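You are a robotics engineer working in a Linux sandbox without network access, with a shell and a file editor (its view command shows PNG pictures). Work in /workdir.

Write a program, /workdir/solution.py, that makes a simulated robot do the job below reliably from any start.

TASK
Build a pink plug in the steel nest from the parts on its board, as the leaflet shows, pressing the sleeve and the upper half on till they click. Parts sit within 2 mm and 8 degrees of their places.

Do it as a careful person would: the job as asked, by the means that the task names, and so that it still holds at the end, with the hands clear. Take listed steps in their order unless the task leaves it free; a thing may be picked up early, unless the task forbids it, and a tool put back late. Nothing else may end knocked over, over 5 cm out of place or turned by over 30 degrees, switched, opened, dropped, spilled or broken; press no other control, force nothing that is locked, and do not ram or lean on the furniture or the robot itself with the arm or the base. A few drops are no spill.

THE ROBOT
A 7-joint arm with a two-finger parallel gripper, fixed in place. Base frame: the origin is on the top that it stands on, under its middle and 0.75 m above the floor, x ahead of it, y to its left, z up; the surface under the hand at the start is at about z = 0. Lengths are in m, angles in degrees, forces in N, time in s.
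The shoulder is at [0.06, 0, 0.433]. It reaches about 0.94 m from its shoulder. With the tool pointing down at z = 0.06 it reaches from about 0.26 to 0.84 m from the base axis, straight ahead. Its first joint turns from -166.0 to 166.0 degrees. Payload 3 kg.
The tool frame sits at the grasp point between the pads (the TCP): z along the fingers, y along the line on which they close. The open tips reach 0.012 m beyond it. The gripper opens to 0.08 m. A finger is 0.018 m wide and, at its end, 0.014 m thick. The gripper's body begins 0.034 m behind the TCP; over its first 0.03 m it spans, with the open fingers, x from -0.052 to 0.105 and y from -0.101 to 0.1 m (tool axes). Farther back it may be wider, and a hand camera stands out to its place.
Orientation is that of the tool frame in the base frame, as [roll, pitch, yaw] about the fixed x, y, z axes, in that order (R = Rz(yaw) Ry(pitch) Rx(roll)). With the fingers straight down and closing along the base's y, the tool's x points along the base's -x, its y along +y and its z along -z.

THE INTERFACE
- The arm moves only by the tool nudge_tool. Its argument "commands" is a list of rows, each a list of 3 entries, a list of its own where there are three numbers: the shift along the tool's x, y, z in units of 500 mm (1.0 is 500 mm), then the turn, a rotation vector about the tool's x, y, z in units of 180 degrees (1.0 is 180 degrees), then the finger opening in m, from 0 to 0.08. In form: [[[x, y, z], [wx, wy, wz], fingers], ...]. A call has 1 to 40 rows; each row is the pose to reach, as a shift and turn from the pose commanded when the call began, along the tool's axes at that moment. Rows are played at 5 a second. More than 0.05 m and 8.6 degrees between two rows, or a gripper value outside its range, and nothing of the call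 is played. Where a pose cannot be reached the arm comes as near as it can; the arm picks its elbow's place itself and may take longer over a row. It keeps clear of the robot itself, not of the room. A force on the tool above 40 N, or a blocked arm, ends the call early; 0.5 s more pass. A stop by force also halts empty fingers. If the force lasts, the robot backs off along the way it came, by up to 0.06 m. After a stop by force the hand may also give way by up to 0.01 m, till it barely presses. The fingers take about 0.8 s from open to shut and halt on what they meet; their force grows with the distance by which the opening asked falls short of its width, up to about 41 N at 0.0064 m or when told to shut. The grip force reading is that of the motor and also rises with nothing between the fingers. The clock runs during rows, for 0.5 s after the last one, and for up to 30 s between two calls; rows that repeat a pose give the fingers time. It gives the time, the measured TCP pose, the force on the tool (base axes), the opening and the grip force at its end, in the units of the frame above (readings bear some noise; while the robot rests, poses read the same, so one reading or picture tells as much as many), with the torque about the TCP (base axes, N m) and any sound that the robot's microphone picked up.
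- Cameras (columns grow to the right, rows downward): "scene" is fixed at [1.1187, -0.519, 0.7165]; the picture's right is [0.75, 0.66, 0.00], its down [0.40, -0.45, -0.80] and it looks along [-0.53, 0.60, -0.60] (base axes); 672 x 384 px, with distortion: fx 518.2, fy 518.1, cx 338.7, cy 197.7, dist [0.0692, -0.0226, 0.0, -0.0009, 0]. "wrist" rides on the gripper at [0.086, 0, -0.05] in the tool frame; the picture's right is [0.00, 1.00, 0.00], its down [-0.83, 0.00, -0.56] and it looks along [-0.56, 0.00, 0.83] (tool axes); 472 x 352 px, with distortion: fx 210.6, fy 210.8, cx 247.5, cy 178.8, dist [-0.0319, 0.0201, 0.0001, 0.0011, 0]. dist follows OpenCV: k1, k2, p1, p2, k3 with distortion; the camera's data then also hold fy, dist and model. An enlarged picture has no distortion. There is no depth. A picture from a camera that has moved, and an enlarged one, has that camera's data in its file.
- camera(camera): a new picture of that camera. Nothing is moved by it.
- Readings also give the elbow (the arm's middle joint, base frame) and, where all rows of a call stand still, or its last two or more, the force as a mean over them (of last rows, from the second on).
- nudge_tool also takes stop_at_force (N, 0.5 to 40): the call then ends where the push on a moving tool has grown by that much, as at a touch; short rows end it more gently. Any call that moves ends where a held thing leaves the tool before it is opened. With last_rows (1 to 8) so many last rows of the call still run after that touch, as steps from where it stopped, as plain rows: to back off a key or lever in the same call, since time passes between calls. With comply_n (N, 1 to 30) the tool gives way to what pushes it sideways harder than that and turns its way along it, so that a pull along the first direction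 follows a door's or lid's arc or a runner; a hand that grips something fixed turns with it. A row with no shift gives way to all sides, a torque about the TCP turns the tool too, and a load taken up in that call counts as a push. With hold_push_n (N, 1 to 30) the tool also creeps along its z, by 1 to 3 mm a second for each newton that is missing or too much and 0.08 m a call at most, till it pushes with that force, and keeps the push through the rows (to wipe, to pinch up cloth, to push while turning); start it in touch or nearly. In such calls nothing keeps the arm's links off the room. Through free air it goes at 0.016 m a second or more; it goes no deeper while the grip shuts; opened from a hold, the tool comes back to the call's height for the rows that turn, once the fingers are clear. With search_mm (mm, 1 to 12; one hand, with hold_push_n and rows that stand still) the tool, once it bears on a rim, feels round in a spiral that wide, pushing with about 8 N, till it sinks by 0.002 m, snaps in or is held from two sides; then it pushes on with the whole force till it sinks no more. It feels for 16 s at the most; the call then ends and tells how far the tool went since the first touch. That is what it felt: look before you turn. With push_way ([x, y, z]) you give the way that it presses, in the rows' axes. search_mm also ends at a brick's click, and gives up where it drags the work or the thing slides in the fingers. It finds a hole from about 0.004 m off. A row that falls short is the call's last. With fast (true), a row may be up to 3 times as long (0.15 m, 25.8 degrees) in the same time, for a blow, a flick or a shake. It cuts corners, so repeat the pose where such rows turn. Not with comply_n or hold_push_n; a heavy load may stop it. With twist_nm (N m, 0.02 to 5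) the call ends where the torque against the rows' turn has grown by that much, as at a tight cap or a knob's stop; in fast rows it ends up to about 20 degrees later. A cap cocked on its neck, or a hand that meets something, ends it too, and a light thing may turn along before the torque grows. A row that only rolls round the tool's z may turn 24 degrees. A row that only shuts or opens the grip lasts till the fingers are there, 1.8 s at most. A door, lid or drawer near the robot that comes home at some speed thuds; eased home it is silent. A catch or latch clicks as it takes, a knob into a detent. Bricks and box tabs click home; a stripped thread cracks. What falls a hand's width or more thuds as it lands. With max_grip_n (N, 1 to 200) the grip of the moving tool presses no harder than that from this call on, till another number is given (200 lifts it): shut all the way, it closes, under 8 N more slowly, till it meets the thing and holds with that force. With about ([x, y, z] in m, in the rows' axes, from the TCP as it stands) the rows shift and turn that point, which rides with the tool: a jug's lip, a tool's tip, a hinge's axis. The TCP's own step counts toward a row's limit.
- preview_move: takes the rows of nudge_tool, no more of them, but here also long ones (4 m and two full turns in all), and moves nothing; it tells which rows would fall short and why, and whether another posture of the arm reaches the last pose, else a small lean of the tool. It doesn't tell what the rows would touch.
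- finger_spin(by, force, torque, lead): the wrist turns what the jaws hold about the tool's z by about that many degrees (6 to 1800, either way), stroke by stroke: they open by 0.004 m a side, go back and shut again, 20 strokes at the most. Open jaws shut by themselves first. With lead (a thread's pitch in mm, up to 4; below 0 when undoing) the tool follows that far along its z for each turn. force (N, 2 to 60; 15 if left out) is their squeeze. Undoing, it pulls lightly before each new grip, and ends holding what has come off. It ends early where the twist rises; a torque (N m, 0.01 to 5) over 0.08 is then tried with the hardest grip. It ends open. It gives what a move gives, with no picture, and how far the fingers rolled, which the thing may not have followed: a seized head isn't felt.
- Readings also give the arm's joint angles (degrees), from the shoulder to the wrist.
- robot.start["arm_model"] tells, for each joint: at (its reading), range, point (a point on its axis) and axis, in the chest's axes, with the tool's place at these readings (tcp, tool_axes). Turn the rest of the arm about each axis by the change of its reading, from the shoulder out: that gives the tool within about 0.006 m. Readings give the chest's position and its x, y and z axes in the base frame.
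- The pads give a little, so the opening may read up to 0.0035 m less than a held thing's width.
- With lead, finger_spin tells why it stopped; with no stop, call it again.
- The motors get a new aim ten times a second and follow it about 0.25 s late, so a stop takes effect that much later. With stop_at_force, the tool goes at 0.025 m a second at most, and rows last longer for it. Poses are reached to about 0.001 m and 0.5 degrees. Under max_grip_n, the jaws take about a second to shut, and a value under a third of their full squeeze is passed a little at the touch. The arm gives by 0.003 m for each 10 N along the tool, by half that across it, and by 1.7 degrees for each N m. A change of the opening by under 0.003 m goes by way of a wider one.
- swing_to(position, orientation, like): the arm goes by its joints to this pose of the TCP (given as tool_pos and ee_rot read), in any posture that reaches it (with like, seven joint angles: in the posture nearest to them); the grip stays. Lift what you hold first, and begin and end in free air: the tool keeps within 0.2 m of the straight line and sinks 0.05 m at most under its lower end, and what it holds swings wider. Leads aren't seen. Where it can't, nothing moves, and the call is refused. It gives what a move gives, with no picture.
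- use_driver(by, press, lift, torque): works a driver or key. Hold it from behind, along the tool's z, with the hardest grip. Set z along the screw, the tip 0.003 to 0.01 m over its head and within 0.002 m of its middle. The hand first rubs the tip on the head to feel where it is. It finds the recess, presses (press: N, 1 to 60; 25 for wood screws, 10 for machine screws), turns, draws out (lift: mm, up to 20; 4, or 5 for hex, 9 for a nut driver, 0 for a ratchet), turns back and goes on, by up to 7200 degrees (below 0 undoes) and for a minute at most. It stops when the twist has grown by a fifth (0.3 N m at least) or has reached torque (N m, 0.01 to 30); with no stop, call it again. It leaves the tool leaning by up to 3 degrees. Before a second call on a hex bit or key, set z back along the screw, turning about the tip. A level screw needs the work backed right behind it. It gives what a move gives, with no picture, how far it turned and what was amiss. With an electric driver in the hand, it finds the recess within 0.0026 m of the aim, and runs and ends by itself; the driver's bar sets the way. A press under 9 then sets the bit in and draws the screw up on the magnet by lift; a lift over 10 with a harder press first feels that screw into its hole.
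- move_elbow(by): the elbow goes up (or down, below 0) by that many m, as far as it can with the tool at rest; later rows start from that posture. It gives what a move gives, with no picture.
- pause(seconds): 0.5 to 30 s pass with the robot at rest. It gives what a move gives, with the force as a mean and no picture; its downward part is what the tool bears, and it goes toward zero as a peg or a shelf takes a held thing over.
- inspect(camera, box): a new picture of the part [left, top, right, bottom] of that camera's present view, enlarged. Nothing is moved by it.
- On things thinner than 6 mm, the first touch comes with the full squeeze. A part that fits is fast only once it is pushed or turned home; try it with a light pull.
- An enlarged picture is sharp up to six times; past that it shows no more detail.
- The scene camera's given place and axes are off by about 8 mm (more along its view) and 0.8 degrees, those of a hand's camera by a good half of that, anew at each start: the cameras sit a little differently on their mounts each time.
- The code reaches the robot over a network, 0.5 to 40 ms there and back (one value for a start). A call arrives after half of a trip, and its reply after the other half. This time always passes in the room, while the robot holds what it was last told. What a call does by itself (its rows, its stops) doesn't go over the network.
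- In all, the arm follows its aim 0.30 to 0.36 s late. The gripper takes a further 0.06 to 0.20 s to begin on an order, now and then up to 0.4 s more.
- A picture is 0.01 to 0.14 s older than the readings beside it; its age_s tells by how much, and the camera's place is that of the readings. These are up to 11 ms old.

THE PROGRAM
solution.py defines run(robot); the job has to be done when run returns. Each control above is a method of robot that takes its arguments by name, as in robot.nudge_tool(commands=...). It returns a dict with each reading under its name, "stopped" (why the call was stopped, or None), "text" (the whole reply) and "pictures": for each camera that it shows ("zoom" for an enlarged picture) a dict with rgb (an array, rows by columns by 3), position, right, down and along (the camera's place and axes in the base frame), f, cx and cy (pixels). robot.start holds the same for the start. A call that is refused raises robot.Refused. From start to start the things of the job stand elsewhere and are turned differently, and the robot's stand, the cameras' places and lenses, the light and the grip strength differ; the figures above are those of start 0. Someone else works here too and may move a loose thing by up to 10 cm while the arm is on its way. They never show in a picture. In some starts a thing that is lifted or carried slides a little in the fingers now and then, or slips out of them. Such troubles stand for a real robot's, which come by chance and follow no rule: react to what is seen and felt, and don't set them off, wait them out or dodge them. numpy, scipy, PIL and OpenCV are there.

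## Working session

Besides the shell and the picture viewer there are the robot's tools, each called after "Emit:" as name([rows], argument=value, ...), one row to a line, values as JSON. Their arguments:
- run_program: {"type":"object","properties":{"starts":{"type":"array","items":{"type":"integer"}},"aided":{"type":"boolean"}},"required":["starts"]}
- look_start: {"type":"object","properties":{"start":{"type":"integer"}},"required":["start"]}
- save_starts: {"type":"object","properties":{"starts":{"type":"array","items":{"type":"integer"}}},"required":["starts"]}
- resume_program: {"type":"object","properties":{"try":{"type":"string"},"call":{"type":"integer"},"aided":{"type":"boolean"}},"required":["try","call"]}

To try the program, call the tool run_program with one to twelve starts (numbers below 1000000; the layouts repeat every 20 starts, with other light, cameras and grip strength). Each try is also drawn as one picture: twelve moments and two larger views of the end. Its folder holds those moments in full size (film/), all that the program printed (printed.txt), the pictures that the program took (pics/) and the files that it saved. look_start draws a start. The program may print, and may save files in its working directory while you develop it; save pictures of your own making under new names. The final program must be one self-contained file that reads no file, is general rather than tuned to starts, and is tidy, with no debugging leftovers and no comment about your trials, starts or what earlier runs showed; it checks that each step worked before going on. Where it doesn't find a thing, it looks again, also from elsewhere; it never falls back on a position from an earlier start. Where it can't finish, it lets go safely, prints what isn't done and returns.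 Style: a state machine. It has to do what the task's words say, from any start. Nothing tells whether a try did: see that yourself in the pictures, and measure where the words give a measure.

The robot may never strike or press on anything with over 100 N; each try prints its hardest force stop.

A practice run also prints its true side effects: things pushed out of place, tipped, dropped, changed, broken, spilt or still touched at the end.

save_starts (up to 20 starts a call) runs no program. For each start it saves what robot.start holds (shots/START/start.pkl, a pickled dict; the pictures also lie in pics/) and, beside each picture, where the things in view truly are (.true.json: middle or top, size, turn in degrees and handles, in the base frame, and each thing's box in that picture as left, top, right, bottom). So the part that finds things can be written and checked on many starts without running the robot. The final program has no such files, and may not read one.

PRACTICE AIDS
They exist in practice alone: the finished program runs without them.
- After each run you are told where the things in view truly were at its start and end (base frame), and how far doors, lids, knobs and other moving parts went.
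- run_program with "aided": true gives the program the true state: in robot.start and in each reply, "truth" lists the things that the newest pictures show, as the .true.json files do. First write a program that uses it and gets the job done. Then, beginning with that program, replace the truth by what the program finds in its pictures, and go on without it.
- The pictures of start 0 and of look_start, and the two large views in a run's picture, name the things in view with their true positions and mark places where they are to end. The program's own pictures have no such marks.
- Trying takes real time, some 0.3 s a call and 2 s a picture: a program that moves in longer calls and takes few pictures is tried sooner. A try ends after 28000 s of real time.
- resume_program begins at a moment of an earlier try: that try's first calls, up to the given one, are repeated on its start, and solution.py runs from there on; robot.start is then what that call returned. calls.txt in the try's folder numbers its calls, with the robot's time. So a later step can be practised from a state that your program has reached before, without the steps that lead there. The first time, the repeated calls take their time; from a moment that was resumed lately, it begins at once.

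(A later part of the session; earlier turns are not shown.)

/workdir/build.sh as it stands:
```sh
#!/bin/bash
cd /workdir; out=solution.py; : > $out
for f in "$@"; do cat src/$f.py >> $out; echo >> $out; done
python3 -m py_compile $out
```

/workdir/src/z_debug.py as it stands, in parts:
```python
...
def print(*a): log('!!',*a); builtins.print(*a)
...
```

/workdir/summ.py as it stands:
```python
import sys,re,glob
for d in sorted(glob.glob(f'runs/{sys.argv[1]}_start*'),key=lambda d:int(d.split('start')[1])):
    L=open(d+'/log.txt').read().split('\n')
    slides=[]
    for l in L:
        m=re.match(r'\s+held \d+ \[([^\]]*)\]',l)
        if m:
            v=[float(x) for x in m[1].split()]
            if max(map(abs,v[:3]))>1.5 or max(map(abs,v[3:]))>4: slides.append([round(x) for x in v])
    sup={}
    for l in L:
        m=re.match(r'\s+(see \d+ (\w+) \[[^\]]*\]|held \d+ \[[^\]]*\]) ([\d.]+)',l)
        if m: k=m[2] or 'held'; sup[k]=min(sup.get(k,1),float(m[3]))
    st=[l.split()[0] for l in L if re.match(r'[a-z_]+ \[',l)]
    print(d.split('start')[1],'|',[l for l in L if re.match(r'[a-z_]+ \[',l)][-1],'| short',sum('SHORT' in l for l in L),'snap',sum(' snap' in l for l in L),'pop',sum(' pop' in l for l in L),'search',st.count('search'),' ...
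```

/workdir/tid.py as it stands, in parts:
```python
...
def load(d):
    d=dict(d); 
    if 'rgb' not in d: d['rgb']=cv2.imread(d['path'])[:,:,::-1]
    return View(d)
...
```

Emit:
run_program(starts=[70,62,71,41,44,51,52,48])

```text
start 70: the program ran to its end; ended at 258 s after 214 calls; force stops 0; side effects: none; picture: runs/042_start70/film.png
truly, at the start (base frame, m): lower plug half middle [0.239, -0.178, 0.023], turned -45.0 degrees; terminal pin middle [0.383, -0.333, 0.024], turned -45.0 degrees; terminal pin middle [0.413, -0.362, 0.024], turned -45.0 degrees; cord sleeve middle [0.445, -0.297, 0.024], turned -45.0 degrees; upper plug half middle [0.285, -0.132, 0.023], turned -45.0 degrees; steel plug nest middle [0.34, -0.24, 0.027], turned -45.0 degrees; plug work board middle [0.34, -0.24, 0.011], turned -45.0 degrees; plug leaflet middle [0.703, -0.436, 0.133], turned -42.0 degrees; socket box middle [0.702, -0.135, 0.019], turned -16.0 degrees; plug pin middle [0.58, -0.034, 0.002], turned -167.0 degrees; plug pin middle [0.575, -0.015, 0.002], turned 36.0 degrees
truly, at the end (base frame, m): lower plug half middle [0.339, -0.241, 0.035], turned -45.0 degrees; terminal pin middle [0.36, -0.23, 0.038], turned -45.0 degrees; terminal pin middle [0.351, -0.221, 0.038], turned -45.0 degrees; cord sleeve middle [0.319, -0.262, 0.039], turned -46.0 degrees; upper plug half middle [0.339, -0.241, 0.043], turned -45.0 degrees; steel plug nest middle [0.34, -0.24, 0.027], turned -45.0 degrees; plug work board middle [0.34, -0.24, 0.011], turned -45.0 degrees; plug pin middle [0.58, -0.034, 0.002], turned -167.0 degrees; plug pin middle [0.575, -0.015, 0.002], turned 36.0 degrees; yellow screwdriver middle [0.53, 0.042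, 0.008], turned -41.0 degrees; socket box middle [0.702, -0.135, 0.019], turned -16.0 degrees; plug cover middle [0.667, -0.031, 0.004], turned 105.0 degrees; plug leaflet middle [0.703, -0.436, 0.133], turned -42.0 degrees; pink plug body middle [0.668, 0.0, 0.004], turned -67.0 degrees
truly, parts that move: carton lock tab turns from 0 (shut) to 120 (open) degrees: 165 at the start, 165 to 165 on the way, 165 at the end; wide carton flap turns from 0 (shut) to 120 (open) degrees: 214 at the start, 214 to 214 on the way, 214 at the end

start 62: the program ran to its end; ended at 207 s after 171 calls; force stops 0; side effects: none; picture: runs/042_start62/film.png
truly, at the start (base frame, m): lower plug half middle [0.295, -0.006, 0.023], turned 0.0 degrees; terminal pin middle [0.506, -0.014, 0.024], turned 0.0 degrees; terminal pin middle [0.548, -0.014, 0.024], turned 0.0 degrees; cord sleeve middle [0.525, 0.055, 0.024], turned 0.0 degrees; upper plug half middle [0.295, 0.059, 0.023], turned 0.0 degrees; steel plug nest middle [0.41, 0.02, 0.027], turned 0.0 degrees; plug work board middle [0.41, 0.02, 0.011], turned 0.0 degrees; plug pin middle [0.434, 0.336, 0.002], turned -122.0 degrees; plug pin middle [0.418, 0.346, 0.002], turned 81.0 degrees; socket box middle [0.592, 0.35, 0.019], turned 28.0 degrees; plug cover middle [0.494, 0.399, 0.004], turned 150.0 degrees; yellow screwdriver middle [0.345, 0.354, 0.008], turned 4.0 degrees; pink plug body middle [0.472, 0.422, 0.004], turned -22.0 degrees
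truly, at the end (base frame, m): lower plug half middle [0.41, 0.019, 0.035], turned 0.0 degrees; terminal pin middle [0.416, 0.041, 0.038], turned -1.0 degrees; terminal pin middle [0.404, 0.041, 0.038], turned -1.0 degrees; cord sleeve middle [0.41, -0.01, 0.039], turned -1.0 degrees; upper plug half middle [0.41, 0.019, 0.043], turned 0.0 degrees; steel plug nest middle [0.41, 0.02, 0.027], turned 0.0 degrees; plug work board middle [0.41, 0.02, 0.011], turned 0.0 degrees; plug pin middle [0.434, 0.336, 0.002], turned -122.0 degrees; plug pin middle [0.418, 0.346, 0.002], turned 81.0 degrees; yellow screwdriver middle [0.345, 0.354, 0.008], turned 4.0 degrees; socket box middle [0.592, 0.35, 0.019], turned 28.0 degrees; plug leaflet middle [0.81, 0.02, 0.133], turned 1.0 degrees; plug cover middle [0.494, 0.399, 0.004], turned 150.0 degrees; pink plug body middle [0.472, 0.422, 0.004], turned -22.0 degrees
truly, parts that move: carton lock tab turns from 0 (shut) to 120 (open) degrees: 165 at the start, 165 to 165 on the way, 165 at the end; wide carton flap turns from 0 (shut) to 120 (open) degrees: 214 at the start, 214 to 214 on the way, 214 at the end

start 71: the program ran to its end; ended at 293 s after 310 calls; force stops 0; side effects: none; picture: runs/042_start71/film.png
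truly, at the start (base frame, m): lower plug half middle [0.169, -0.178, 0.023], turned -45.0 degrees; terminal pin middle [0.312, -0.333, 0.024], turned -45.0 degrees; terminal pin middle [0.342, -0.362, 0.024], turned -45.0 degrees; cord sleeve middle [0.375, -0.297, 0.024], turned -45.0 degrees; upper plug half middle [0.215, -0.132, 0.023], turned -45.0 degrees; steel plug nest middle [0.269, -0.24, 0.027], turned -45.0 degrees; plug work board middle [0.269, -0.24, 0.011], turned -45.0 degrees; plug leaflet middle [0.592, -0.486, 0.133], turned -49.0 degrees; stripped lead end middle [0.467, -0.033, 0.003], turned -30.0 degrees; socket box middle [0.631, -0.135, 0.019], turned -16.0 degrees; plug pin middle [0.509, -0.034, 0.002], turned -167.0 degrees; plug pin middle [0.505, -0.015, 0.002], turned 36.0 degrees; plug cover middle [0.596, -0.031, 0.004], turned 105.0 degrees
truly, at the end (base frame, m): lower plug half middle [0.268, -0.241, 0.035], turned -45.0 degrees; terminal pin middle [0.288, -0.23, 0.038], turned -45.0 degrees; terminal pin middle [0.279, -0.221, 0.038], turned -46.0 degrees; cord sleeve middle [0.247, -0.262, 0.039], turned -45.0 degrees; upper plug half middle [0.268, -0.241, 0.043], turned -45.0 degrees; steel plug nest middle [0.269, -0.24, 0.027], turned -45.0 degrees; plug work board middle [0.269, -0.24, 0.011], turned -45.0 degrees; plug pin middle [0.505, -0.015, 0.002], turned 36.0 degrees; yellow screwdriver middle [0.459, 0.042, 0.008], turned -41.0 degrees; plug leaflet middle [0.592, -0.486, 0.133], turned -49.0 degrees; socket box middle [0.631, -0.135, 0.019], turned -16.0 degrees

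start 41: the program ran to its end; ended at 237 s after 196 calls; force stops 0; side effects: none; picture: runs/042_start41/film.png
truly, at the start (base frame, m): lower plug half middle [0.345, 0.044, 0.023], turned 0.0 degrees; terminal pin middle [0.556, 0.036, 0.024], turned 0.0 degrees; terminal pin middle [0.598, 0.036, 0.024], turned 0.0 degrees; cord sleeve middle [0.575, 0.105, 0.024], turned 0.0 degrees; upper plug half middle [0.345, 0.109, 0.023], turned 0.0 degrees; narrow carton flap middle [0.341, 0.59, 0.115], turned to 103.0 degrees (shut 0.0, open 120.0); yellow screwdriver middle [0.395, 0.404, 0.008], turned 4.0 degrees; carton lock tab middle [0.28, 0.523, 0.053], turned to 165.0 degrees (shut 0.0, open 120.0); wide carton flap middle [0.148, 0.501, 0.091], turned to 214.0 degrees (shut 0.0, open 120.0); plug pin middle [0.468, 0.396, 0.002], turned 81.0 degrees; plug cover middle [0.211, 0.586, 0.095], turned -148.0 degrees; plug cover middle [0.235, 0.602, 0.095], turned -148.0 degrees; case screw middle [0.21, 0.588, 0.091], turned -148.0 degrees; plug pin middle [0.484, 0.386, 0.002], turned -122.0 degrees; case screw middle [0.234, 0.603, 0.091], turned -148.0 degrees; plug pin middle [0.211, 0.574, 0.074], turned -148.0 degrees
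truly, at the end (base frame, m): lower plug half middle [0.46, 0.069, 0.035], turned 0.0 degrees; terminal pin middle [0.467, 0.091, 0.038], turned 0.0 degrees; terminal pin middle [0.454, 0.092, 0.038], turned 0.0 degrees; cord sleeve middle [0.46, 0.04, 0.039], turned -1.0 degrees; upper plug half middle [0.46, 0.069, 0.043], turned 0.0 degrees; steel plug nest middle [0.46, 0.07, 0.027], turned 0.0 degrees; plug work board middle [0.46, 0.07, 0.011], turned 0.0 degrees; plug pin middle [0.484, 0.386, 0.002], turned -122.0 degrees; plug pin middle [0.468, 0.396, 0.002], turned 81.0 degrees; yellow screwdriver middle [0.395, 0.404, 0.008], turned 4.0 degrees; socket box middle [0.642, 0.4, 0.019], turned 28.0 degrees; plug cover middle [0.544, 0.449, 0.004], turned 150.0 degrees; plug leaflet middle [0.862, 0.163, 0.133], turned 4.0 degrees; pink plug body middle [0.522, 0.472, 0.004], turned -22.0 degrees
truly, parts that move: narrow carton flap turns from 0 (shut) to 120 (open) degrees: 103 at the start, 103 to 103 on the way, 103 at the end; carton lock tab turns from 0 (shut) to 120 (open) degrees: 165 at the start, 165 to 165 on the way, 165 at the end; wide carton flap turns from 0 (shut) to 120 (open) degrees: 214 at the start, 214 to 214 on the way, 214 at the end; carton lid turns from 0 (shut) to 150 (open) degrees: 240.1 at the start, 240.1 to 240.1 on the way, 240.1 at the end; previous channel key slides from 0 (shut) to 1 (open) mm: -0 at the start, -0 to -0 on the way, -0 at the end; next channel key slides from 0 (shut) to 1 (open) mm: -0 at the start, -0 to -0 on the way, -0 at the end; volume down key slides from 0 (shut) to 1 (open) mm: -0 at the start, -0 to -0 on the way, -0 at the end

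start 44: the program ran to its end; ended at 226 s after 185 calls; force stops 0; side effects: none; picture: runs/042_start44/film.png
truly, at the start (base frame, m): lower plug half middle [0.345, 0.044, 0.023], turned 0.0 degrees; terminal pin middle [0.556, 0.036, 0.024], turned 0.0 degrees; terminal pin middle [0.598, 0.036, 0.024], turned 0.0 degrees; cord sleeve middle [0.575, 0.105, 0.024], turned 0.0 degrees; upper plug half middle [0.345, 0.109, 0.023], turned 0.0 degrees; steel plug nest middle [0.46, 0.07, 0.027], turned 0.0 degrees; plug work board middle [0.46, 0.07, 0.011], turned 0.0 degrees
truly, at the end (base frame, m): lower plug half middle [0.46, 0.068, 0.035], turned 0.0 degrees; terminal pin middle [0.467, 0.09, 0.038], turned 0.0 degrees; terminal pin middle [0.454, 0.091, 0.038], turned 1.0 degrees; cord sleeve middle [0.46, 0.039, 0.039], turned 0.0 degrees; upper plug half middle [0.46, 0.068, 0.043], turned 0.0 degrees; steel plug nest middle [0.46, 0.07, 0.027], turned 0.0 degrees; plug work board middle [0.46, 0.07, 0.011], turned 0.0 degrees; plug pin middle [0.484, 0.386, 0.002], turned -122.0 degrees; plug pin middle [0.468, 0.396, 0.002], turned 81.0 degrees; yellow screwdriver middle [0.395, 0.404, 0.008], turned 4.0 degrees; socket box middle [0.642, 0.4, 0.019], turned 28.0 degrees; plug leaflet middle [0.854, 0.14, 0.133], turned -1.0 degrees; plug cover middle [0.544, 0.449, 0.004], turned 150.0 degrees; pink plug body middle [0.522, 0.472, 0.004], turned -22.0 degrees
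truly, parts that move: carton lock tab turns from 0 (shut) to 120 (open) degrees: 165 at the start, 165 to 165 on the way, 165 at the end; wide carton flap turns from 0 (shut) to 120 (open) degrees: 214 at the start, 214 to 214 on the way, 214 at the end

start 51: the program ran to its end; ended at 265 s after 261 calls; force stops 0; side effects: none; picture: runs/042_start51/film.png
truly, at the start (base frame, m): lower plug half middle [0.169, -0.178, 0.023], turned -45.0 degrees; terminal pin middle [0.312, -0.333, 0.024], turned -45.0 degrees; terminal pin middle [0.342, -0.362, 0.024], turned -45.0 degrees; cord sleeve middle [0.375, -0.297, 0.024], turned -45.0 degrees; upper plug half middle [0.215, -0.132, 0.023], turned -45.0 degrees; plug leaflet middle [0.592, -0.486, 0.133], turned -49.0 degrees; steel plug nest middle [0.269, -0.24, 0.027], turned -45.0 degrees; plug work board middle [0.269, -0.24, 0.011], turned -45.0 degrees; socket box middle [0.631, -0.135, 0.019], turned -16.0 degrees
truly, at the end (base frame, m): lower plug half middle [0.268, -0.242, 0.035], turned -45.0 degrees; terminal pin middle [0.288, -0.231, 0.038], turned -46.0 degrees; terminal pin middle [0.279, -0.222, 0.038], turned -46.0 degrees; cord sleeve middle [0.247, -0.263, 0.039], turned -45.0 degrees; upper plug half middle [0.268, -0.242, 0.043], turned -45.0 degrees; steel plug nest middle [0.269, -0.241, 0.027], turned -45.0 degrees; plug work board middle [0.269, -0.24, 0.011], turned -45.0 degrees; yellow screwdriver middle [0.459, 0.042, 0.008], turned -41.0 degrees; plug leaflet middle [0.592, -0.486, 0.133], turned -49.0 degrees
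truly, parts that move: carton lock tab turns from 0 (shut) to 120 (open) degrees: 165 at the start, 165 to 165 on the way, 165 at the end

start 52: the program ran to its end; ended at 260 s after 222 calls; force stops 0; side effects: none; picture: runs/042_start52/film.png
truly, at the start (base frame, m): lower plug half middle [0.213, 0.275, 0.023], turned 45.0 degrees; terminal pin middle [0.368, 0.418, 0.024], turned 45.0 degrees; terminal pin middle [0.398, 0.448, 0.024], turned 45.0 degrees; cord sleeve middle [0.333, 0.48, 0.024], turned 45.0 degrees; upper plug half middle [0.167, 0.321, 0.023], turned 45.0 degrees; steel plug nest middle [0.276, 0.375, 0.027], turned 45.0 degrees; plug work board middle [0.276, 0.375, 0.011], turned 45.0 degrees; stripped lead end middle [0.069, 0.573, 0.003], turned 60.0 degrees; white wire middle [0.063, 0.596, 0.003], turned to -0.0 degrees (shut -90.0, open 90.0); plug pin middle [0.07, 0.615, 0.002], turned -77.0 degrees; plug pin middle [0.051, 0.611, 0.002], turned 126.0 degrees; case screw middle [0.097, 0.676, 0.002], turned -175.0 degrees; socket box middle [0.171, 0.737, 0.019], turned 73.0 degrees; plug cover middle [0.067, 0.702, 0.004], turned -165.0 degrees
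truly, at the end (base frame, m): lower plug half middle [0.277, 0.373, 0.035], turned 45.0 degrees; terminal pin middle [0.265, 0.394, 0.038], turned 46.0 degrees; terminal pin middle [0.257, 0.385, 0.038], turned 44.0 degrees; cord sleeve middle [0.298, 0.353, 0.039], turned 44.0 degrees; upper plug half middle [0.277, 0.373, 0.043], turned 45.0 degrees; steel plug nest middle [0.276, 0.375, 0.027], turned 45.0 degrees; plug work board middle [0.276, 0.375, 0.011], turned 45.0 degrees; plug pin middle [0.07, 0.615, 0.002], turned -77.0 degrees; plug pin middle [0.051, 0.611, 0.002], turned 126.0 degrees; yellow screwdriver middle [-0.006, 0.565, 0.008], turned 49.0 degrees; socket box middle [0.171, 0.737, 0.019], turned 73.0 degrees; plug leaflet middle [0.568, 0.651, 0.133], turned 52.0 degrees; plug cover middle [0.067, 0.702, 0.004], turned -165.0 degrees; pink plug body middle [0.036, 0.703, 0.004], turned 23.0 degrees
truly, parts that move: white wire turns from -90 (shut) to 90 (open) degrees: -0 at the start, -0 to -0 on the way, -0 at the end; carton lock tab turns from 0 (shut) to 120 (open) degrees: 165 at the start, 165 to 165 on the way, 165 at the end; wide carton flap turns from 0 (shut) to 120 (open) degrees: 214 at the start, 214 to 214 on the way, 214 at the end

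start 48: the program ran to its end; ended at 224 s after 187 calls; force stops 0; side effects: none; picture: runs/042_start48/film.png
truly, at the start (base frame, m): lower plug half middle [0.345, 0.044, 0.023], turned 0.0 degrees; terminal pin middle [0.556, 0.036, 0.024], turned 0.0 degrees; terminal pin middle [0.598, 0.036, 0.024], turned 0.0 degrees; cord sleeve middle [0.575, 0.105, 0.024], turned 0.0 degrees; upper plug half middle [0.345, 0.109, 0.023], turned 0.0 degrees; steel plug nest middle [0.46, 0.07, 0.027], turned 0.0 degrees; plug work board middle [0.46, 0.07, 0.011], turned 0.0 degrees
truly, at the end (base frame, m): lower plug half middle [0.46, 0.068, 0.035], turned 0.0 degrees; terminal pin middle [0.467, 0.09, 0.038], turned 0.0 degrees; terminal pin middle [0.454, 0.091, 0.038], turned 1.0 degrees; cord sleeve middle [0.46, 0.039, 0.039], turned 0.0 degrees; upper plug half middle [0.46, 0.068, 0.043], turned 0.0 degrees; steel plug nest middle [0.46, 0.07, 0.027], turned 0.0 degrees; plug work board middle [0.46, 0.07, 0.011], turned 0.0 degrees; plug pin middle [0.484, 0.386, 0.002], turned -122.0 degrees; plug pin middle [0.468, 0.396, 0.002], turned 81.0 degrees; yellow screwdriver middle [0.395, 0.404, 0.008], turned 4.0 degrees; socket box middle [0.642, 0.4, 0.019], turned 28.0 degrees; plug leaflet middle [0.861, 0.117, 0.133], turned 9.0 degrees; plug cover middle [0.544, 0.449, 0.004], turned 150.0 degrees; pink plug body middle [0.522, 0.472, 0.004], turned -22.0 degrees
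truly, parts that move: carton lock tab turns from 0 (shut) to 120 (open) degrees: 165 at the start, 165 to 165 on the way, 165 at the end; wide carton flap turns from 0 (shut) to 120 (open) degrees: 214 at the start, 214 to 214 on the way, 214 at the end
```

```bash
cd /workdir && mkdir -p src_c8 && cp src/*.py src_c8/ && python3 summ.py 042 | cut -c1-260; grep -h '!!' runs/042_*/log.txt; for d in runs/042_*; do echo $d; awk '/^[a-z_]+ \[/{p=$2} /goes_in/{print "  ",p,$0}' $d/log.txt | tr -s ' ' | cut -c1-130; done
```

```text
41 | leave [upper half] call 195 t 234.5 cpu 13 | short 0 snap 2 pop 0 search 0 set_down 0 {'low': 0.61, 'held': 0.83, 'nest': 0.86, 'pin': 0.88, 'slv': 0.97, 'up': 0.74} slides []
44 | leave [upper half] call 184 t 224.1 cpu 12 | short 0 snap 2 pop 0 search 0 set_down 0 {'low': 0.64, 'held': 0.83, 'nest': 0.85, 'pin': 0.88, 'slv': 0.93, 'up': 0.73} slides []
48 | leave [upper half] call 186 t 221.8 cpu 12 | short 0 snap 2 pop 0 search 0 set_down 0 {'low': 0.59, 'held': 0.7, 'nest': 0.88, 'pin': 0.88, 'slv': 0.93, 'up': 0.74} slides []
51 | leave [upper half] call 260 t 263.2 cpu 13 | short 0 snap 2 pop 0 search 0 set_down 0 {'low': 0.65, 'held': 0.69, 'nest': 0.87, 'pin': 0.87, 'slv': 0.94, 'up': 0.63} slides []
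52 | leave [upper half] call 221 t 257.4 cpu 13 | short 2 snap 2 pop 0 search 0 set_down 0 {'low': 0.56, 'held': 0.67, 'nest': 0.76, 'pin': 0.86, 'slv': 0.9, 'up': 0.73} slides []
62 | leave [upper half] call 170 t 204.6 cpu 12 | short 0 snap 2 pop 0 search 0 set_down 0 {'low': 0.71, 'held': 0.75, 'nest': 0.83, 'pin': 0.86, 'slv': 0.96, 'up': 0.74} slides []
70 | leave [upper half] call 213 t 256.2 cpu 14 | short 0 snap 2 pop 0 search 0 set_down 0 {'low': 0.64, 'held': 0.73, 'nest': 0.85, 'pin': 0.87, 'slv': 0.91, 'up': 0.75} slides []
71 | leave [upper half] call 309 t 290.9 cpu 20 | short 19 snap 2 pop 0 search 1 set_down 1 {'low': 0.66, 'held': 0.65, 'nest': 0.8, 'pin': 0.87, 'slv': 0.93, 'up': 0.49} slides []
runs/042_start41
 [lower goes_in True h 0.28 pred 0.0 0.0 [ 0.1 0.23 0.28 0.29 -0.04 0.26] [-0.86 0.23 2.83] False
 [first goes_in True h 0.32 pred 0.11 0.11 [ 0.17 -0.11 0.32 0.18 -0.02 0.09] [-0.13 -0.09 2.68] False
 [second goes_in True h 1.59 pred 0.99 0.98 [ 0.29 0.12 1.59 0.15 -0.17 0.02] [-1.05 -0.3 3.02] False
 [sleeve] goes_in True h 0.24 pred 0.0 0.0 [-0.42 -0.41 0.24 -0.08 -0.08 0.02] [ 0.2 -0.9 1.5] True
 [upper goes_in True h 2.06 pred 0.0 0.0 [-0.2 0.29 -2.06 -0.07 -0.03 0.07] [-0.9 0. -0.1] True
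runs/042_start44
 [lower goes_in True h 0.13 pred 0.0 0.0 [ 0.24 0.3 0.13 0.05 -0.01 -0.24] [-0.53 0.23 2.86] False
 [first goes_in True h 0.82 pred 0.67 0.67 [ 0.87 -0.13 0.82 -0.19 0.04 0.03] [-0.58 0.19 2.24] False
 [second goes_in True h 1.37 pred 1.31 1.3 [ 0.02 0.38 1.37 -0.07 -0.2 -0.18] [-0.58 0.25 2.81] False
 [sleeve] goes_in True h 0.65 pred 0.0 0.0 [-0. 0.11 0.65 0.23 0.12 0.08] [-0.7 0.2 -1.3] True
 [upper goes_in True h 1.75 pred 0.0 0.0 [-0.01 0.18 -1.75 0.08 0.41 -0.06] [-0.5 0. 0.1] True
runs/042_start48
 [lower goes_in True h -0.19 pred 0.0 0.0 [ 0.69 0.24 -0.19 0.14 -0.14 0.03] [-0.56 0.04 2.7 ] False
 [first goes_in True h 1.65 pred 1.21 1.2 [ 0.03 -0.45 1.65 -0.49 -0.12 0.07] [-0.46 -0.32 2.85] False
 [second goes_in True h 1.55 pred 1.14 1.13 [-0.07 -0.14 1.55 0.09 0.28 0.28] [-0.9 -0.4 3.3] False
 [sleeve] goes_in True h 0.6 pred 0.0 0.0 [-0.12 -0.39 0.6 -0.34 0.12 -0.11] [-0.4 0.1 0.1] True
 [upper goes_in True h 0.09 pred 0.0 0.0 [-0.23 0.29 -0.09 -0.15 0.13 -0.1 ] [ 0.6 -0.4 0.9] True
runs/042_start51
 [lower goes_in True h 10.8 pred 9.11 9.06 [-0.37 -0.4 10.8 -0.39 0.14 -0.32] [-0.43 0.53 2.89] False
 [first goes_in True h 1.25 pred 0.9 0.89 [-0.2 -0.07 1.25 0.22 -0.01 -0.11] [-0.27 0.44 2.77] False
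 [second goes_in True h 1.41 pred 1.1 1.09 [-0.12 0.26 1.41 -0.28 0.17 0.03] [-0.01 0.89 2.74] False
 [sleeve] goes_in True h 0.33 pred 0.0 0.0 [-0.37 0.01 0.33 0.32 0.04 -0.12] [-1.3 0.2 1. ] True
 [upper goes_in False h 4.78 pred 1.21 1.21 [-0.15 -0.08 -4.78 0.26 -0.05 0.1 ] [-0.31 0.17 2.95] False
 [upper goes_in False h 4.98 pred 1.21 1.21 [ 0.55 -0.21 -4.98 0.17 -0.05 0.02] [0. 1.2 1.9] False
 [upper goes_in True h 2.88 pred 1.21 1.21 [-0.79 0.02 -2.88 0.07 -0.05 0.04] [-0.12 0.48 2.9 ] False
runs/042_start52
 [lower goes_in True h 8.52 pred 7.11 7.11 [-0.59 0.08 8.52 -0.06 -0.3 0.05] [-0.07 -0.32 2.61] False
 [first goes_in True h 1.18 pred 0.56 0.54 [ 0.05 0.62 1.18 0.31 0.19 -0.02] [ 0.3 -0.7 1.8] False
 [second goes_in True h 1.59 pred 1.16 1.14 [-0.15 -0.14 1.59 0.11 -0.12 -0.47] [-0.54 -0.33 2.8 ] False
 [sleeve] goes_in True h 0.61 pred 0.0 0.0 [ 0.12 -0.11 0.61 0.35 -0.39 0.13] [-0.9 0.3 2.1] True
 [upper goes_in True h 0.33 pred 0.0 0.0 [ 0.19 0.1 -0.33 0.08 -0.06 0.08] [-0.4 -0.1 0.1] True
runs/042_start62
 [lower goes_in True h 0.17 pred 0.0 0.0 [-0.05 0.31 0.17 0.15 0.04 -0.18] [-0.31 0.19 2.72] False
 [first goes_in True h 0.31 pred 0.0 0.0 [ 0.44 0.21 0.31 -0.37 0.44 0.18] [-0.02 -0.05 2.87] False
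 [second goes_in True h 1.49 pred 1.23 1.23 [-0.16 0.37 1.49 0.05 0.27 0.02] [-0.71 0.03 2.5 ] False
 [sleeve] goes_in True h 0.46 pred 0.0 0.0 [-0.12 0.23 0.46 -0.08 0.02 -0.37] [-0.4 -0.9 0.7] True
 [upper goes_in True h 1.04 pred 0.0 0.0 [-0.51 0.65 -1.05 0.02 0.15 -0.08] [ 0.03 -0.62 2.37] False
runs/042_start70
 [lower goes_in True h -0.16 pred 0.0 0.0 [ 0.59 -0.14 -0.16 -0.19 -0.07 0.06] [-0.49 0.13 2.85] False
 [first goes_in True h 1.44 pred 1.4 1.39 [ 0.41 -0.12 1.44 -0.1 -0.31 0.34] [-0.46 0.2 2.55] False
 [second goes_in True h 1.03 pred 1.19 1.17 [-0.03 -0.23 1.03 -0.18 0.28 0.67] [-0.2 0.5 1.8] False
 [sleeve] goes_in True h 0.39 pred 0.0 0.0 [ 0.38 -0.56 0.39 -0.15 -0.14 0.05] [-2.1 -0.1 -0.3] True
 [upper goes_in True h 0.63 pred 0.0 0.0 [ 0.47 0.19 -0.63 -0.1 -0.2 -0.14] [-0.5 0.1 -0.6] True
runs/042_start71
 [lower goes_in True h 10.34 pred 8.42 8.35 [-0.57 0.42 10.33 -0.1 0.18 -0.01] [-0.15 0.85 3.08] False
 [first goes_in True h 1.14 pred 0.89 0.88 [ 0.45 0.35 1.14 0.04 -0.16 0.07] [-0.41 -0.34 3.08] False
 [second goes_in True h 1.95 pred 1.42 1.41 [-0.1 0.33 1.95 0.06 -0.15 0.25] [-0.15 0.38 2.97] False
 [sleeve] goes_in True h 0.21 pred 0.0 0.0 [ 0.06 -0.68 0.21 -0.05 0.1 -0.05] [ 0.2 -0.4 1. ] True
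 [upper goes_in True h 3.46 pred 1.65 1.65 [-0.01 0.06 -3.46 0.18 -0.01 -0.19] [0.04 0.71 2.81] False
```

```bash
cd /workdir && grep -v preview runs/042_start71/log.txt | awk '/approach \[upper/{f=1} f' | tr -s ' ' | cut -c1-210 | head -90; grep -c SHORT runs/042_start71/log.txt; grep -A3 "^calibrate" runs/042_start70/log.txt | cut -c1-150
```

```text
approach [upper half] call 233 t 217.6 cpu 17
 grasp 6.2 axis [0. 1. 0.] 42.7 direct True open 52.7 [-112.71 38.4 27.01 -15.62 -0. -179.32]
 see 56 up [-114.97 38.25 17.85 -0.14 179.98 -0.06] 0.61
grasp [upper half] call 249 t 225.2 cpu 17
 grasp 6.2 axis [0. 1. 0.] 42.7 direct True open 52.7 [-112.68 38.26 26.95 -15.61 -0.07 -179.23]
 see 57 up [-115.03 38.37 17.71 -0. 179.94 -0.15] 0.61
 settle 2 [-0.19 0.07 0.23]
carry [upper half] call 273 t 240.7 cpu 17
 held 58 [-0.23 -0.04 -0.32 0.19 -0.48 -0.36] 0.67 bite -0.53 gap 42.5 vs seat 
 see 59 nest [ 0.34 0.08 -0.15 0.05 -0. -0.34] 0.86
align [upper half] call 277 t 243.3 cpu 18
 held 60 [-0.07 0.01 0. 0.01 -0.17 -0.04] 0.68 bite -0.52 gap 42.5 vs seat [ 0.18 0.25 -7.69 0.12 -0.15 0.21]
 see 61 nest [ 0.53 0.25 -0.28 0.05 -0. -0.33] 0.81
 settle 3 [-0.1 0.28 0.4 ]
 held 62 [-0.01 -0. -0.01 0.02 0. -0.07] 0.67 bite -0.53 gap 42.5 vs seat [ 0.2 -0.78 -7.73 0.02 -0.08 -0.2 ]
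 see 63 nest [ 0.31 -0.02 -0.31 0.05 -0. -0.37] 0.81
 settle 4 [-0.07 0.24 0.36]
 held 64 [0. 0. 0. 0.01 0.01 0.02] 0.65 bite -0.53 gap 42.5 vs seat [ 0.27 -0.08 -7.74 0.02 -0.08 -0.22]
 see 65 nest [ 0.22 -0. -0.38 0.05 -0. -0.34] 0.81
insert [upper half] call 288 t 255.4 cpu 19
 call 289 258.3 F [-0.2, -0.9, -0.1] z 0.0584 gap 0.0425 None stopped in row 11: the force on the tool changed by as much 
 call 290 259.6 F [0.04, 0.71, 2.81] z 0.0583 gap 0.0425 None 
 goes_in True h 3.46 pred 1.65 1.65 [-0.01 0.06 -3.46 0.18 -0.01 -0.19] [0.04 0.71 2.81] False
 let go at [ 0.03 -1.27 40.92 0.61 179.99 -0.2 ] vs seat [-0.01 0.06 -3.46 0.18 -0.01 -0.19] [0.04 0.71 2.81] False
push_home [upper half] call 293 t 264.5 cpu 19
 call 295 269.0 F [0.9, 0.11, -0.87] z 0.0628 gap 0.0 snap 
 touch [ 0.02 -1.26 53.19 -0.07 0.13 179.4 ] at [ -0.02 -1.3 51.57 0.25 0.13 179.52] [-0.02 -0.12 0.03]
 call 299 275.9 F [-0.01, 0.3, 2.82] z 0.0593 gap 0.0 None 
 call 300 277.2 F [0.06, 0.3, 6.45] z 0.0592 gap 0.0 None 
 call 301 278.5 F [0.11, 0.51, 9.5] z 0.0591 gap 0.0 None 
 call 302 279.8 F [-1.26, 0.26, 12.96] z 0.0591 gap 0.0 None 
check [upper half] call 305 t 284.2 cpu 19
 see 66 nest [ 0.81 0.6 -0.27 0.01 0.07 -0.15] 0.86
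 see 67 up [ -1.68 -1. 37.4 0.15 175.77 -0.03] 0.49
 see 68 nest [ 0.06 0.23 0.33 -0.04 -0.05 0.09] 0.82
 see 69 up [ -0.64 -1.53 38.46 0. 179.28 0.38] 0.73
leave [upper half] call 309 t 290.9 cpu 20
19
calibrate [lower half] call 9 t 5.9 cpu 1
    mount [ 0.21  2.77  1.2  -0.29  0.02  0.28] nest [ 339.73 -240.6     9.11    0.14   -0.01  -45.11]
approach [lower half] call 18 t 18.9 cpu 3
    grasp 0.6 axis [1. 0. 0.] 27.3 direct True open 37.3 [-115.    -22.4    23.76    0.     -0.     90.  ]
```

```bash
cd /workdir && grep -v preview runs/042_start71/log.txt | head -75 | tr -s ' ' | cut -c1-230
```

```text
survey [lower half] call 0 t 0 cpu 1
 nest? [ 262. -236. 9. 0. 0. -45.] [ 261.87 -238.71 10.95 0.01 0.03 -45.32] 0.73
 nest? [ 261.87 -238.71 10.95 0.01 0.03 -45.32] [ 261.92 -236.81 10.79 -0.02 -0.03 -45.46] 0.74
calibrate [lower half] call 9 t 6.2 cpu 1
 mount [ 1.35 2.68 15.34 -0.02 0.43 -0.18] nest [ 269.54 -240.05 8.85 0.1 0.01 -45.09]
approach [lower half] call 18 t 19.3 cpu 3
 grasp 6.4 axis [0. 1. 0.] 42.7 direct True open 52.7 [-112.71 -26.4 27.01 -15.62 -0. -179.32]
 see 1 low [-114.61 -26.9 10.19 -0.11 -0.14 0.1 ] 0.82
grasp [lower half] call 33 t 24.5 cpu 3
 grasp 6.4 axis [0. 1. 0.] 42.7 direct True open 52.7 [-112.33 -26.86 27.2 -15.61 -0.19 -179.24]
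 see 2 low [-114.52 -26.68 10.2 -0.23 -0.21 0.21] 0.84
 settle 1 [-0.11 -0.24 -0.28]
carry [lower half] call 56 t 38.5 cpu 3
 held 3 [-0.06 -0.12 -0.03 -0.09 0.02 0.38] 0.79 bite -1.4 gap 42.3 vs seat 
 see 4 nest [ 0.42 0.05 -0.1 -0.07 0.07 0.08] 0.88
align [lower half] call 60 t 41.0 cpu 4
 held 5 [ 0.03 -0. -0.04 -0.06 -0.06 0.05] 0.76 bite -1.46 gap 42.3 vs seat [-0.18 0.19 16.29 0.05 0.19 0.04]
 see 6 nest [ 0.56 -0.07 -0.18 -0.07 0.07 0.12] 0.8
insert [lower half] call 62 t 42.5 cpu 4
 call 63 46.3 F [-0.3, 0.0, 0.6] z 0.0585 gap 0.0423 None stopped in row 15: the force on the tool changed by as much 
 call 64 47.6 F [-0.15, 0.85, 3.08] z 0.0584 gap 0.0423 None 
 goes_in True h 10.34 pred 8.42 8.35 [-0.57 0.42 10.33 -0.1 0.18 -0.01] [-0.15 0.85 3.08] False
 let go at [ 0.03 -1.13 32.16 -0.17 0.25 0.11] vs seat [-0.57 0.42 10.33 -0.1 0.18 -0.01] [-0.15 0.85 3.08] False
 call 65 49.3 F [0.76, 1.01, 2.93] z 0.0584 gap 0.0484 None 
check [lower half] call 67 t 52.2 cpu 4
 see 7 nest [ 0.38 0. -0.06 -0.06 0.2 0.04] 0.84
 see 8 low [-0.11 -1.49 22.06 -0.19 -0.28 -0.28] 0.76
 see 9 nest [ 0.53 0.05 0. -0.03 0.12 0.12] 0.87
 see 10 low [-0.28 -1.42 22. -0.03 0.12 -0.28] 0.71
 follow [-0.86 -1.48 22. -0. -0. -0.4 ]
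approach [first pin] call 69 t 52.2 cpu 5
 grasp 0.2 axis [0. 1. 0.] 29.0 direct True open 39.0 [ 96. -34.7 26.77 0. -0. 0. ]
 see 11 pin [ 95.83 -34.52 9.96 0. -0. 0.14] 0.91
grasp [first pin] call 72 t 60.2 cpu 5
 grasp 0.2 axis [0. 1. 0.] 29.0 direct True open 39.0 [ 95.83 -34.32 26.73 0. -0. 0.14]
 see 12 pin [ 96.1 -34.4 9.98 0.01 -0.01 0.24] 0.92
 settle 1 [-0.08 -0.69 -0.31]
carry [first pin] call 82 t 73.8 cpu 5
 held 13 [-0.24 -0.01 -0.35 0.2 -0.67 0.26] 0.92 bite 0.92 gap 28.4 vs seat 
 see 14 low [-0.01 -1.77 21.86 -0.05 -0.01 -0.48] 0.8
align [first pin] call 86 t 76.0 cpu 6
 held 15 [-0.01 -0.01 0.02 0.14 0.19 0.02] 0.89 bite 0.91 gap 28.4 vs seat [ 0.16 -0.97 5.61 0.15 0.16 -0.12]
 see 16 low [-0.09 -1.75 21.99 -0.05 -0.01 -0.23] 0.78
 settle 3 [0.11 0.28 0.02]
 held 17 [ 0.08 0.01 -0.03 0.03 -0.38 0.26] 0.9 bite 0.87 gap 28.4 vs seat [-0.11 0.27 4.81 0.13 -0.2 -0.01]
 see 18 low [-0.34 -1.68 22.01 -0.05 -0.01 -0.28] 0.78
insert [first pin] call 92 t 82.5 cpu 6
 call 93 84.9 F [0.8, 0.2, 1.1] z 0.0513 gap 0.0281 None stopped in row 9: the force on the tool changed by as much a
 call 94 86.2 F [-0.41, -0.34, 3.08] z 0.0512 gap 0.028 None 
 goes_in True h 1.14 pred 0.89 0.88 [ 0.45 0.35 1.14 0.04 -0.16 0.07] [-0.41 -0.34 3.08] False
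 let go at [ 6.54 20.84 25.23 -0.01 -0.18 -0.22] vs seat [ 0.45 0.35 1.14 0.04 -0.16 0.07] [-0.41 -0.34 3.08] False
 call 95 87.8 F [0.14, -0.08, 3.3] z 0.0511 gap 0.0351 None 
check [first pin] call 97 t 90.6 cpu 6
 see 19 low [-0.37 -1.35 21.93 -0.15 -0.03 -0.28] 0.79
 see 20 pin [ 6.18 21.1 23.97 -0.05 0.12 -1.09] 0.89
 see 21 nest [-0.45 0.29 -0.1 0.17 0.02 0.16] 0.9
 see 22 low [-0.79 -1.15 21.89 0.17 0.02 0.11] 0.77
 follow [-0.35 -1.38 22. -0. 0. -0.05]
approach [second pin] call 99 t 90.6 cpu 7
 grasp 3.0 axis [0. 1. 0.] 29.0 direct True open 39.0 [136.09 -34.7 26.6 0. -10.04 0. ]
 see 23 pin [138.02 -34.54 9.94 0. -0.01 0.23] 0.92
grasp [second pin] call 103 t 93.6 cpu 7
 grasp 3.1 axis [0. 1. 0.] 29.0 direct True open 39.0 [136.11 -34.35 26.54 0.02 -10.04 0.23]
 see 24 pin [137.99 -34.64 9.91 0.01 -0.03 0.32] 0.95
 settle 1 [ 0.14 -0.17 -0.03]
carry [second pin] call 114 t 107.3 cpu 7
 held 25 [ 0.4 -0.04 0.21 -0.04 -1. 0.09] 0.94 bite 1.51 gap 28.3 vs seat 
set_down [second pin] call 115 t 107.3 cpu 7
 let go at [ 96.06 -34.52 9.75 -0.03 -0.13 0.11] vs seat [ 90.24 -54.56 -14.41 0.02 -0.12 0.39] [ 0.06 -0.02 1.45] False
search [second pin] call 123 t 121.2 cpu 8
 SHORT call 125 row 2 (row 2: the arm can't take that pose from this posture; short by 0.016 m and 1.0 degrees) [0.3114, -0.3269, 0.0736] [-42.8, 37.4, -22.0, 138.5, -83.3, -15.3, 69.4]
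 SHORT call 126 row 14 (row 14: joint 6, 7 at its end (1 is at the shoulder); short by 0.007 m and 1.0 degrees) [0.3101, -0.2892, 0.1461] [-11.5, 38.4, -49.1, 132.5, -120.6, -33.5, 117.5]
 SHORT call 127 row 1 (row 1: joint 6, 7 at its end (1 is at the shoulder); short by 0.003 m and 0.0 degrees) [0.3092, -0.288, 0.1459] [-11.5, 38.2, -49.1, 132.8, -120.5, -33.3, 117.3]
 SHORT call 128 row 1 (row 1: joint 6, 7 at its end (1 is at the shoulder); short by 0.005 m and 1.0 degrees) [0.3092, -0.2881, 0.1459] [-12.8, 37.5, -47.7, 132.4, -122.2, -32.6, 118.7]
 SHORT call 129 row 2 (row 2: joint 6, 7 at its end (1 is at the shoulder); short by 0.005 m and 1.0 degrees) [0.3089, -0.2868, 0.1481] [-12.4, 37.2, -48.0, 132.6, -122.6, -32.7, 118.6]
```

```bash
cd /workdir && awk '/approach \[second/{f=1} f' runs/042_start71/log.txt | head -75 | tr -s ' ' | cut -c1-250; grep -h -A1 "^grasp \[second" runs/042_*/log.txt | grep axis | cut -c1-120
```

```text
approach [second pin] call 99 t 90.6 cpu 7
 preview row 2, 3, 5, 6 (row 2: joint 6, 7 at its end (1 is at the shoulder); short by 0.025 m and 1.0 degrees; another
 grasp 3.0 axis [0. 1. 0.] 29.0 direct True open 39.0 [136.09 -34.7 26.6 0. -10.04 0. ]
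 see 23 pin [138.02 -34.54 9.94 0. -0.01 0.23] 0.92
grasp [second pin] call 103 t 93.6 cpu 7
 preview row 3, 5, 6 (row 3: joint 6, 7 at its end (1 is at the shoulder); short by 0.003 m and 2.0 degrees; another po
 grasp 3.1 axis [0. 1. 0.] 29.0 direct True open 39.0 [136.11 -34.35 26.54 0.02 -10.04 0.23]
 see 24 pin [137.99 -34.64 9.91 0.01 -0.03 0.32] 0.95
 settle 1 [ 0.14 -0.17 -0.03]
carry [second pin] call 114 t 107.3 cpu 7
 held 25 [ 0.4 -0.04 0.21 -0.04 -1. 0.09] 0.94 bite 1.51 gap 28.3 vs seat 
set_down [second pin] call 115 t 107.3 cpu 7
 let go at [ 96.06 -34.52 9.75 -0.03 -0.13 0.11] vs seat [ 90.24 -54.56 -14.41 0.02 -0.12 0.39] [ 0.06 -0.02 1.45] False
search [second pin] call 123 t 121.2 cpu 8
 SHORT call 125 row 2 (row 2: the arm can't take that pose from this posture; short by 0.016 m and 1.0 degrees) [0.3114, -0.3269, 0.0736] [-42.8, 37.4, -22.0, 138.5, -83.3, -15.3, 69.4]
 SHORT call 126 row 14 (row 14: joint 6, 7 at its end (1 is at the shoulder); short by 0.007 m and 1.0 degrees) [0.3101, -0.2892, 0.1461] [-11.5, 38.4, -49.1, 132.5, -120.6, -33.5, 117.5]
 SHORT call 127 row 1 (row 1: joint 6, 7 at its end (1 is at the shoulder); short by 0.003 m and 0.0 degrees) [0.3092, -0.288, 0.1459] [-11.5, 38.2, -49.1, 132.8, -120.5, -33.3, 117.3]
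 SHORT call 128 row 1 (row 1: joint 6, 7 at its end (1 is at the shoulder); short by 0.005 m and 1.0 degrees) [0.3092, -0.2881, 0.1459] [-12.8, 37.5, -47.7, 132.4, -122.2, -32.6, 118.7]
 SHORT call 129 row 2 (row 2: joint 6, 7 at its end (1 is at the shoulder); short by 0.005 m and 1.0 degrees) [0.3089, -0.2868, 0.1481] [-12.4, 37.2, -48.0, 132.6, -122.6, -32.7, 118.6]
 SHORT call 130 row 1 (row 1: joint 6, 7 at its end (1 is at the shoulder); short by 0.004 m and 1.0 degrees) [0.3092, -0.2858, 0.149] [-12.2, 37.0, -48.1, 132.8, -122.7, -32.7, 118.8]
 see 26 nest [-0.06 -0.09 -0. -0. -0. 0.06] 0.83
 preview row 2, 3, 4, 5 (row 2: joint 6, 7 at its end (1 is at the shoulder); short by 0.077 m and 2.0 degrees; another
 preview row 2, 3, 4, 5 (row 2: joint 6, 7 at its end (1 is at the shoulder); short by 0.077 m and 2.0 degrees; another
 preview row 2, 3, 4, 5 (row 2: joint 6, 7 at its end (1 is at the shoulder); short by 0.077 m and 2.0 degrees; another
 preview row 2, 3, 4, 5 (row 2: joint 6, 7 at its end (1 is at the shoulder); short by 0.077 m and 2.0 degrees; another
 preview row 2, 3, 4, 5 (row 2: joint 6, 7 at its end (1 is at the shoulder); short by 0.077 m and 2.0 degrees; another
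 preview row 2, 3, 4, 5 (row 2: joint 6, 7 at its end (1 is at the shoulder); short by 0.077 m and 2.0 degrees; another
 preview row 2, 3, 4, 5 (row 2: joint 6, 7 at its end (1 is at the shoulder); short by 0.077 m and 2.0 degrees; another
 preview row 2, 5 (row 2: joint 6, 7 at its end (1 is at the shoulder); short by 0.024 m and 1.0 degrees; another postu
 preview row 2, 5 (row 2: joint 6, 7 at its end (1 is at the shoulder); short by 0.024 m and 1.0 degrees; another postu
 preview row 2, 5 (row 2: joint 6, 7 at its end (1 is at the shoulder); short by 0.024 m and 1.0 degrees; another postu
 preview row 2, 5 (row 2: joint 6, 7 at its end (1 is at the shoulder); short by 0.024 m and 1.0 degrees; another postu
 preview row 2, 5 (row 2: joint 6, 7 at its end (1 is at the shoulder); short by 0.024 m and 1.0 degrees; another postu
 preview row 2, 5 (row 2: joint 6, 7 at its end (1 is at the shoulder); short by 0.024 m and 1.0 degrees; another postu
 preview row 2, 5 (row 2: joint 6, 7 at its end (1 is at the shoulder); short by 0.024 m and 1.0 degrees; another postu
 preview row 2, 5 (row 2: joint 6, 7 at its end (1 is at the shoulder); short by 0.035 m and 1.0 degrees; another postu
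 preview row 2, 5 (row 2: joint 6, 7 at its end (1 is at the shoulder); short by 0.061 m and 1.0 degrees; another postu
 preview row 2, 5 (row 2: joint 6, 7 at its end (1 is at the shoulder); short by 0.061 m and 1.0 degrees; another postu
 preview row 2, 5 (row 2: joint 6, 7 at its end (1 is at the shoulder); short by 0.061 m and 1.0 degrees; another postu
 preview row 2, 5 (row 2: joint 6, 7 at its end (1 is at the shoulder); short by 0.061 m and 1.0 degrees; another postu
 preview row 2, 5 (row 2: joint 6, 7 at its end (1 is at the shoulder); short by 0.061 m and 1.0 degrees; another postu
 preview row 2, 5 (row 2: joint 6, 7 at its end (1 is at the shoulder); short by 0.061 m and 1.0 degrees; another postu
 examine [ 94. -44. 13.] -> [ 95.61 -34.28 10.07 0.64 0.84 -0.17] tilt 1 503 0.88
review [second pin] call 158 t 132.6 cpu 13
 see 27 nest [-0.07 0.15 0.2 -0.05 -0.05 -0.05] 0.82
 see 28 low [-0.42 -1.09 22.11 -0.07 0.09 -0.14] 0.72
 see 29 low [-0.25 -1.13 21.86 -0.18 0.09 -0.34] 0.77
 see 30 pin [ 6.35 21.32 23.85 -0.25 0.57 -1.78] 0.92
grasp [second pin] call 164 t 141.6 cpu 14
 grasp 0.2 axis [0. 1. 0.] 29.0 direct True open 39.0 [ 95.85 -34.27 26.84 0.64 0.84 -0.17]
 see 31 pin [ 95.91 -34.36 9.86 0.4 0.17 0.15] 0.9
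 settle 1 [-0.18 -0.33 -0.2 ]
carry [second pin] call 174 t 157.8 cpu 14
 held 32 [ 0.24 -0.07 0.24 -0.07 -0.65 0.02] 0.92 bite 1.32 gap 28.2 vs seat 
 see 33 low [-0.43 -1.48 21.67 -0.06 0.12 -0.25] 0.83
align [second pin] call 178 t 160.0 cpu 14
 held 34 [-0.02 0. -0.03 0.16 0.04 0.06] 0.89 bite 1.29 gap 28.2 vs seat [ 0.01 -0.06 6.51 0.08 -0. -0.2 ]
 see 35 low [ 0.18 -1.53 21.69 -0.06 0.12 -0.31] 0.76
 settle 2 [-0.02 -0.12 0.01]
 held 36 [-0.03 -0. 0.02 0.01 -0.02 0. ] 0.9 bite 1.31 gap 28.2 vs seat [ 0.18 0.3 5.91 0.1 -0.02 -0.1 ]
 see 37 low [-0.12 -1.22 21.71 -0.06 0.12 -0.35] 0.67
 settle 2 [ 0.06 -0.33 0.41]
 held 38 [ 0.01 0.01 0.01 0. -0.08 0.09] 0.87 bite 1.33 gap 28.2 vs seat [-0.35 -0.93 5.71 0.07 -0.1 -0. ]
 see 39 low [ 0.09 -1.81 21.69 -0.06 0.12 -0.55] 0.82
 settle 2 [-0.06 -0.38 0.67]
 held 40 [-0.03 0.01 0.01 0.01 0.01 -0.02] 0.88 bite 1.33 gap 28.2 vs seat [ 0.04 -0.35 5.65 0.08 -0.1 0.17]
 see 41 low [ 0.16 -1.8 21.65 -0.06 0.12 -0.54] 0.77
insert [second pin] call 189 t 170.7 cpu 15
 call 190 173.2 F [-0.3, 0.6, 0.4] z 0.0514 gap 0.0282 None stopped in row 9: the force on the tool changed by as much a
 goes_in True h 1.95 pred 1.42 1.41 [-0.1 0.33 1.95 0.06 -0.15 0.25] [-0.15 0.38 2.97] False
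 let go at [-6.04 20.79 25.69 0. -0.03 -0.3 ] vs seat [-0.1 0.33 1.95 0.06 -0.15 0.25] [-0.15 0.38 2.97] False
 call 192 176.1 F [0.34, 0.44, 3.55] z 0.0513 gap 0.0351 None 
check [second pin] call 194 t 178.9 cpu 15
 see 42 low [-0.11 -2.06 21.81 -0.08 0.12 -0.42] 0.8
 see 43 pin [-6.4 20.09 23.89 -0.15 0.62 -1.68] 0.87
    grasp 1.9 axis [0. 1. 0.] 29.0 direct True open 39.0 [137.65 -34.49  26.67   0.    -0.     0.3 ]
    grasp 1.9 axis [0. 1. 0.] 29.0 direct True open 39.0 [137.96 -34.48  26.72   0.     0.     0.21]
    grasp 1.9 axis [0. 1. 0.] 29.0 direct True open 39.0 [138.01 -34.17  26.74   0.    -0.02   0.26]
    grasp 1.9 axis [0. 1. 0.] 29.0 direct True open 39.0 [138.06 -34.88  26.67   0.    -0.     0.36]
    grasp 1.9 axis [0. 1. 0.] 29.0 direct True open 39.0 [137.81 -35.14  26.7   -0.     0.01   0.21]
    grasp 1.9 axis [0. 1. 0.] 29.0 direct True open 39.0 [137.92 -34.67  26.61   0.    -0.01   0.3 ]
    grasp 1.9 axis [0. 1. 0.] 29.0 direct True open 39.0 [137.87 -34.41  26.71   0.     0.     0.27]
    grasp 0.2 axis [0. 1. 0.] 29.0 direct True open 39.0 [ 95.85 -34.27  26.84   0.64   0.84  -0.17]
```

```bash
cd /workdir && sed -n 95,101p runs/042_start71/calls.txt; cat > src/x_elbow.py <<'E'
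def run(robot):
    def s(tag,r): print(tag,r['t'],r['tool_pos'],r['ee_rot'],r['joint angles'],r['elbow'])
    print([ (j['at'],j['range']) for j in robot.start['arm_model']['joints']] if 'arm_model' in robot.start and 'joints' in robot.start['arm_model'] else str(robot.start.get('arm_model'))[:900])
    r=robot.pause(seconds=0.5); s('now',r)
    for by in (0.3,0.3):
        try: r=robot.move_elbow(by=by); s('elbow',r); print(r['text'][:200])
        except robot.Refused as e: print(e)
E
./build.sh x_elbow; grep -h "joint angles" -r start0 2>/dev/null | head -2; python3 - <<'E'
import pickle
d=pickle.load(open('/workdir/shots/51/start.pkl','rb')); print(d['joint angles'],d['elbow'],d['tool_pos']); print(str(d['arm_model'])[:1200])
E
```

```text
95 87.8 s nudge_tool
96 89.3 s nudge_tool
97 90.6 s nudge_tool
98 90.6 s inspect
99 90.9 s inspect
100 91.3 s preview_move
101 91.4 s preview_move
[-41.0, -1.9, -1.0, 135.7, 0.0, 46.1, -42.0] [0.111, -0.0482, 0.7485] [0.4269, -0.331, 0.3379]
{'at': [-41.04, -1.87, -1.0, 135.73, -0.05, 46.14, -42.04], 'range': [[-164.0, 164.0], [-99.0, 99.0], [-164.0, 164.0], [6.0, 174.0], [-164.0, 164.0], [-33.0, 179.0], [-209.0, 119.0]], 'point': [[0.06, 0.0, 0.0], [0.06, 0.0, 0.0], [0.0522, 0.0068, 0.3159], [0.1135, -0.0485, 0.3186], [0.3616, -0.2721, 0.112], [0.3616, -0.2721, 0.112], [0.427, -0.331, 0.005]], 'axis': [[0.0, 0.0, 1.0], [0.6566, 0.7542, 0.0], [-0.0246, 0.0214, 0.9995], [0.6697, 0.7426, 0.0006], [0.5357, -0.4826, -0.6929], [0.6693, 0.743, 0.0], [0.0, 0.0, -1.0]], 'slides': [False, False, False, False, False, False, False], 'tcp': [0.427, -0.331, -0.095], 'tool_axes': [[-1.0, -0.0005, 0.0], [-0.0005, 1.0, 0.0], [0.0, 0.0, -1.0]]}
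```

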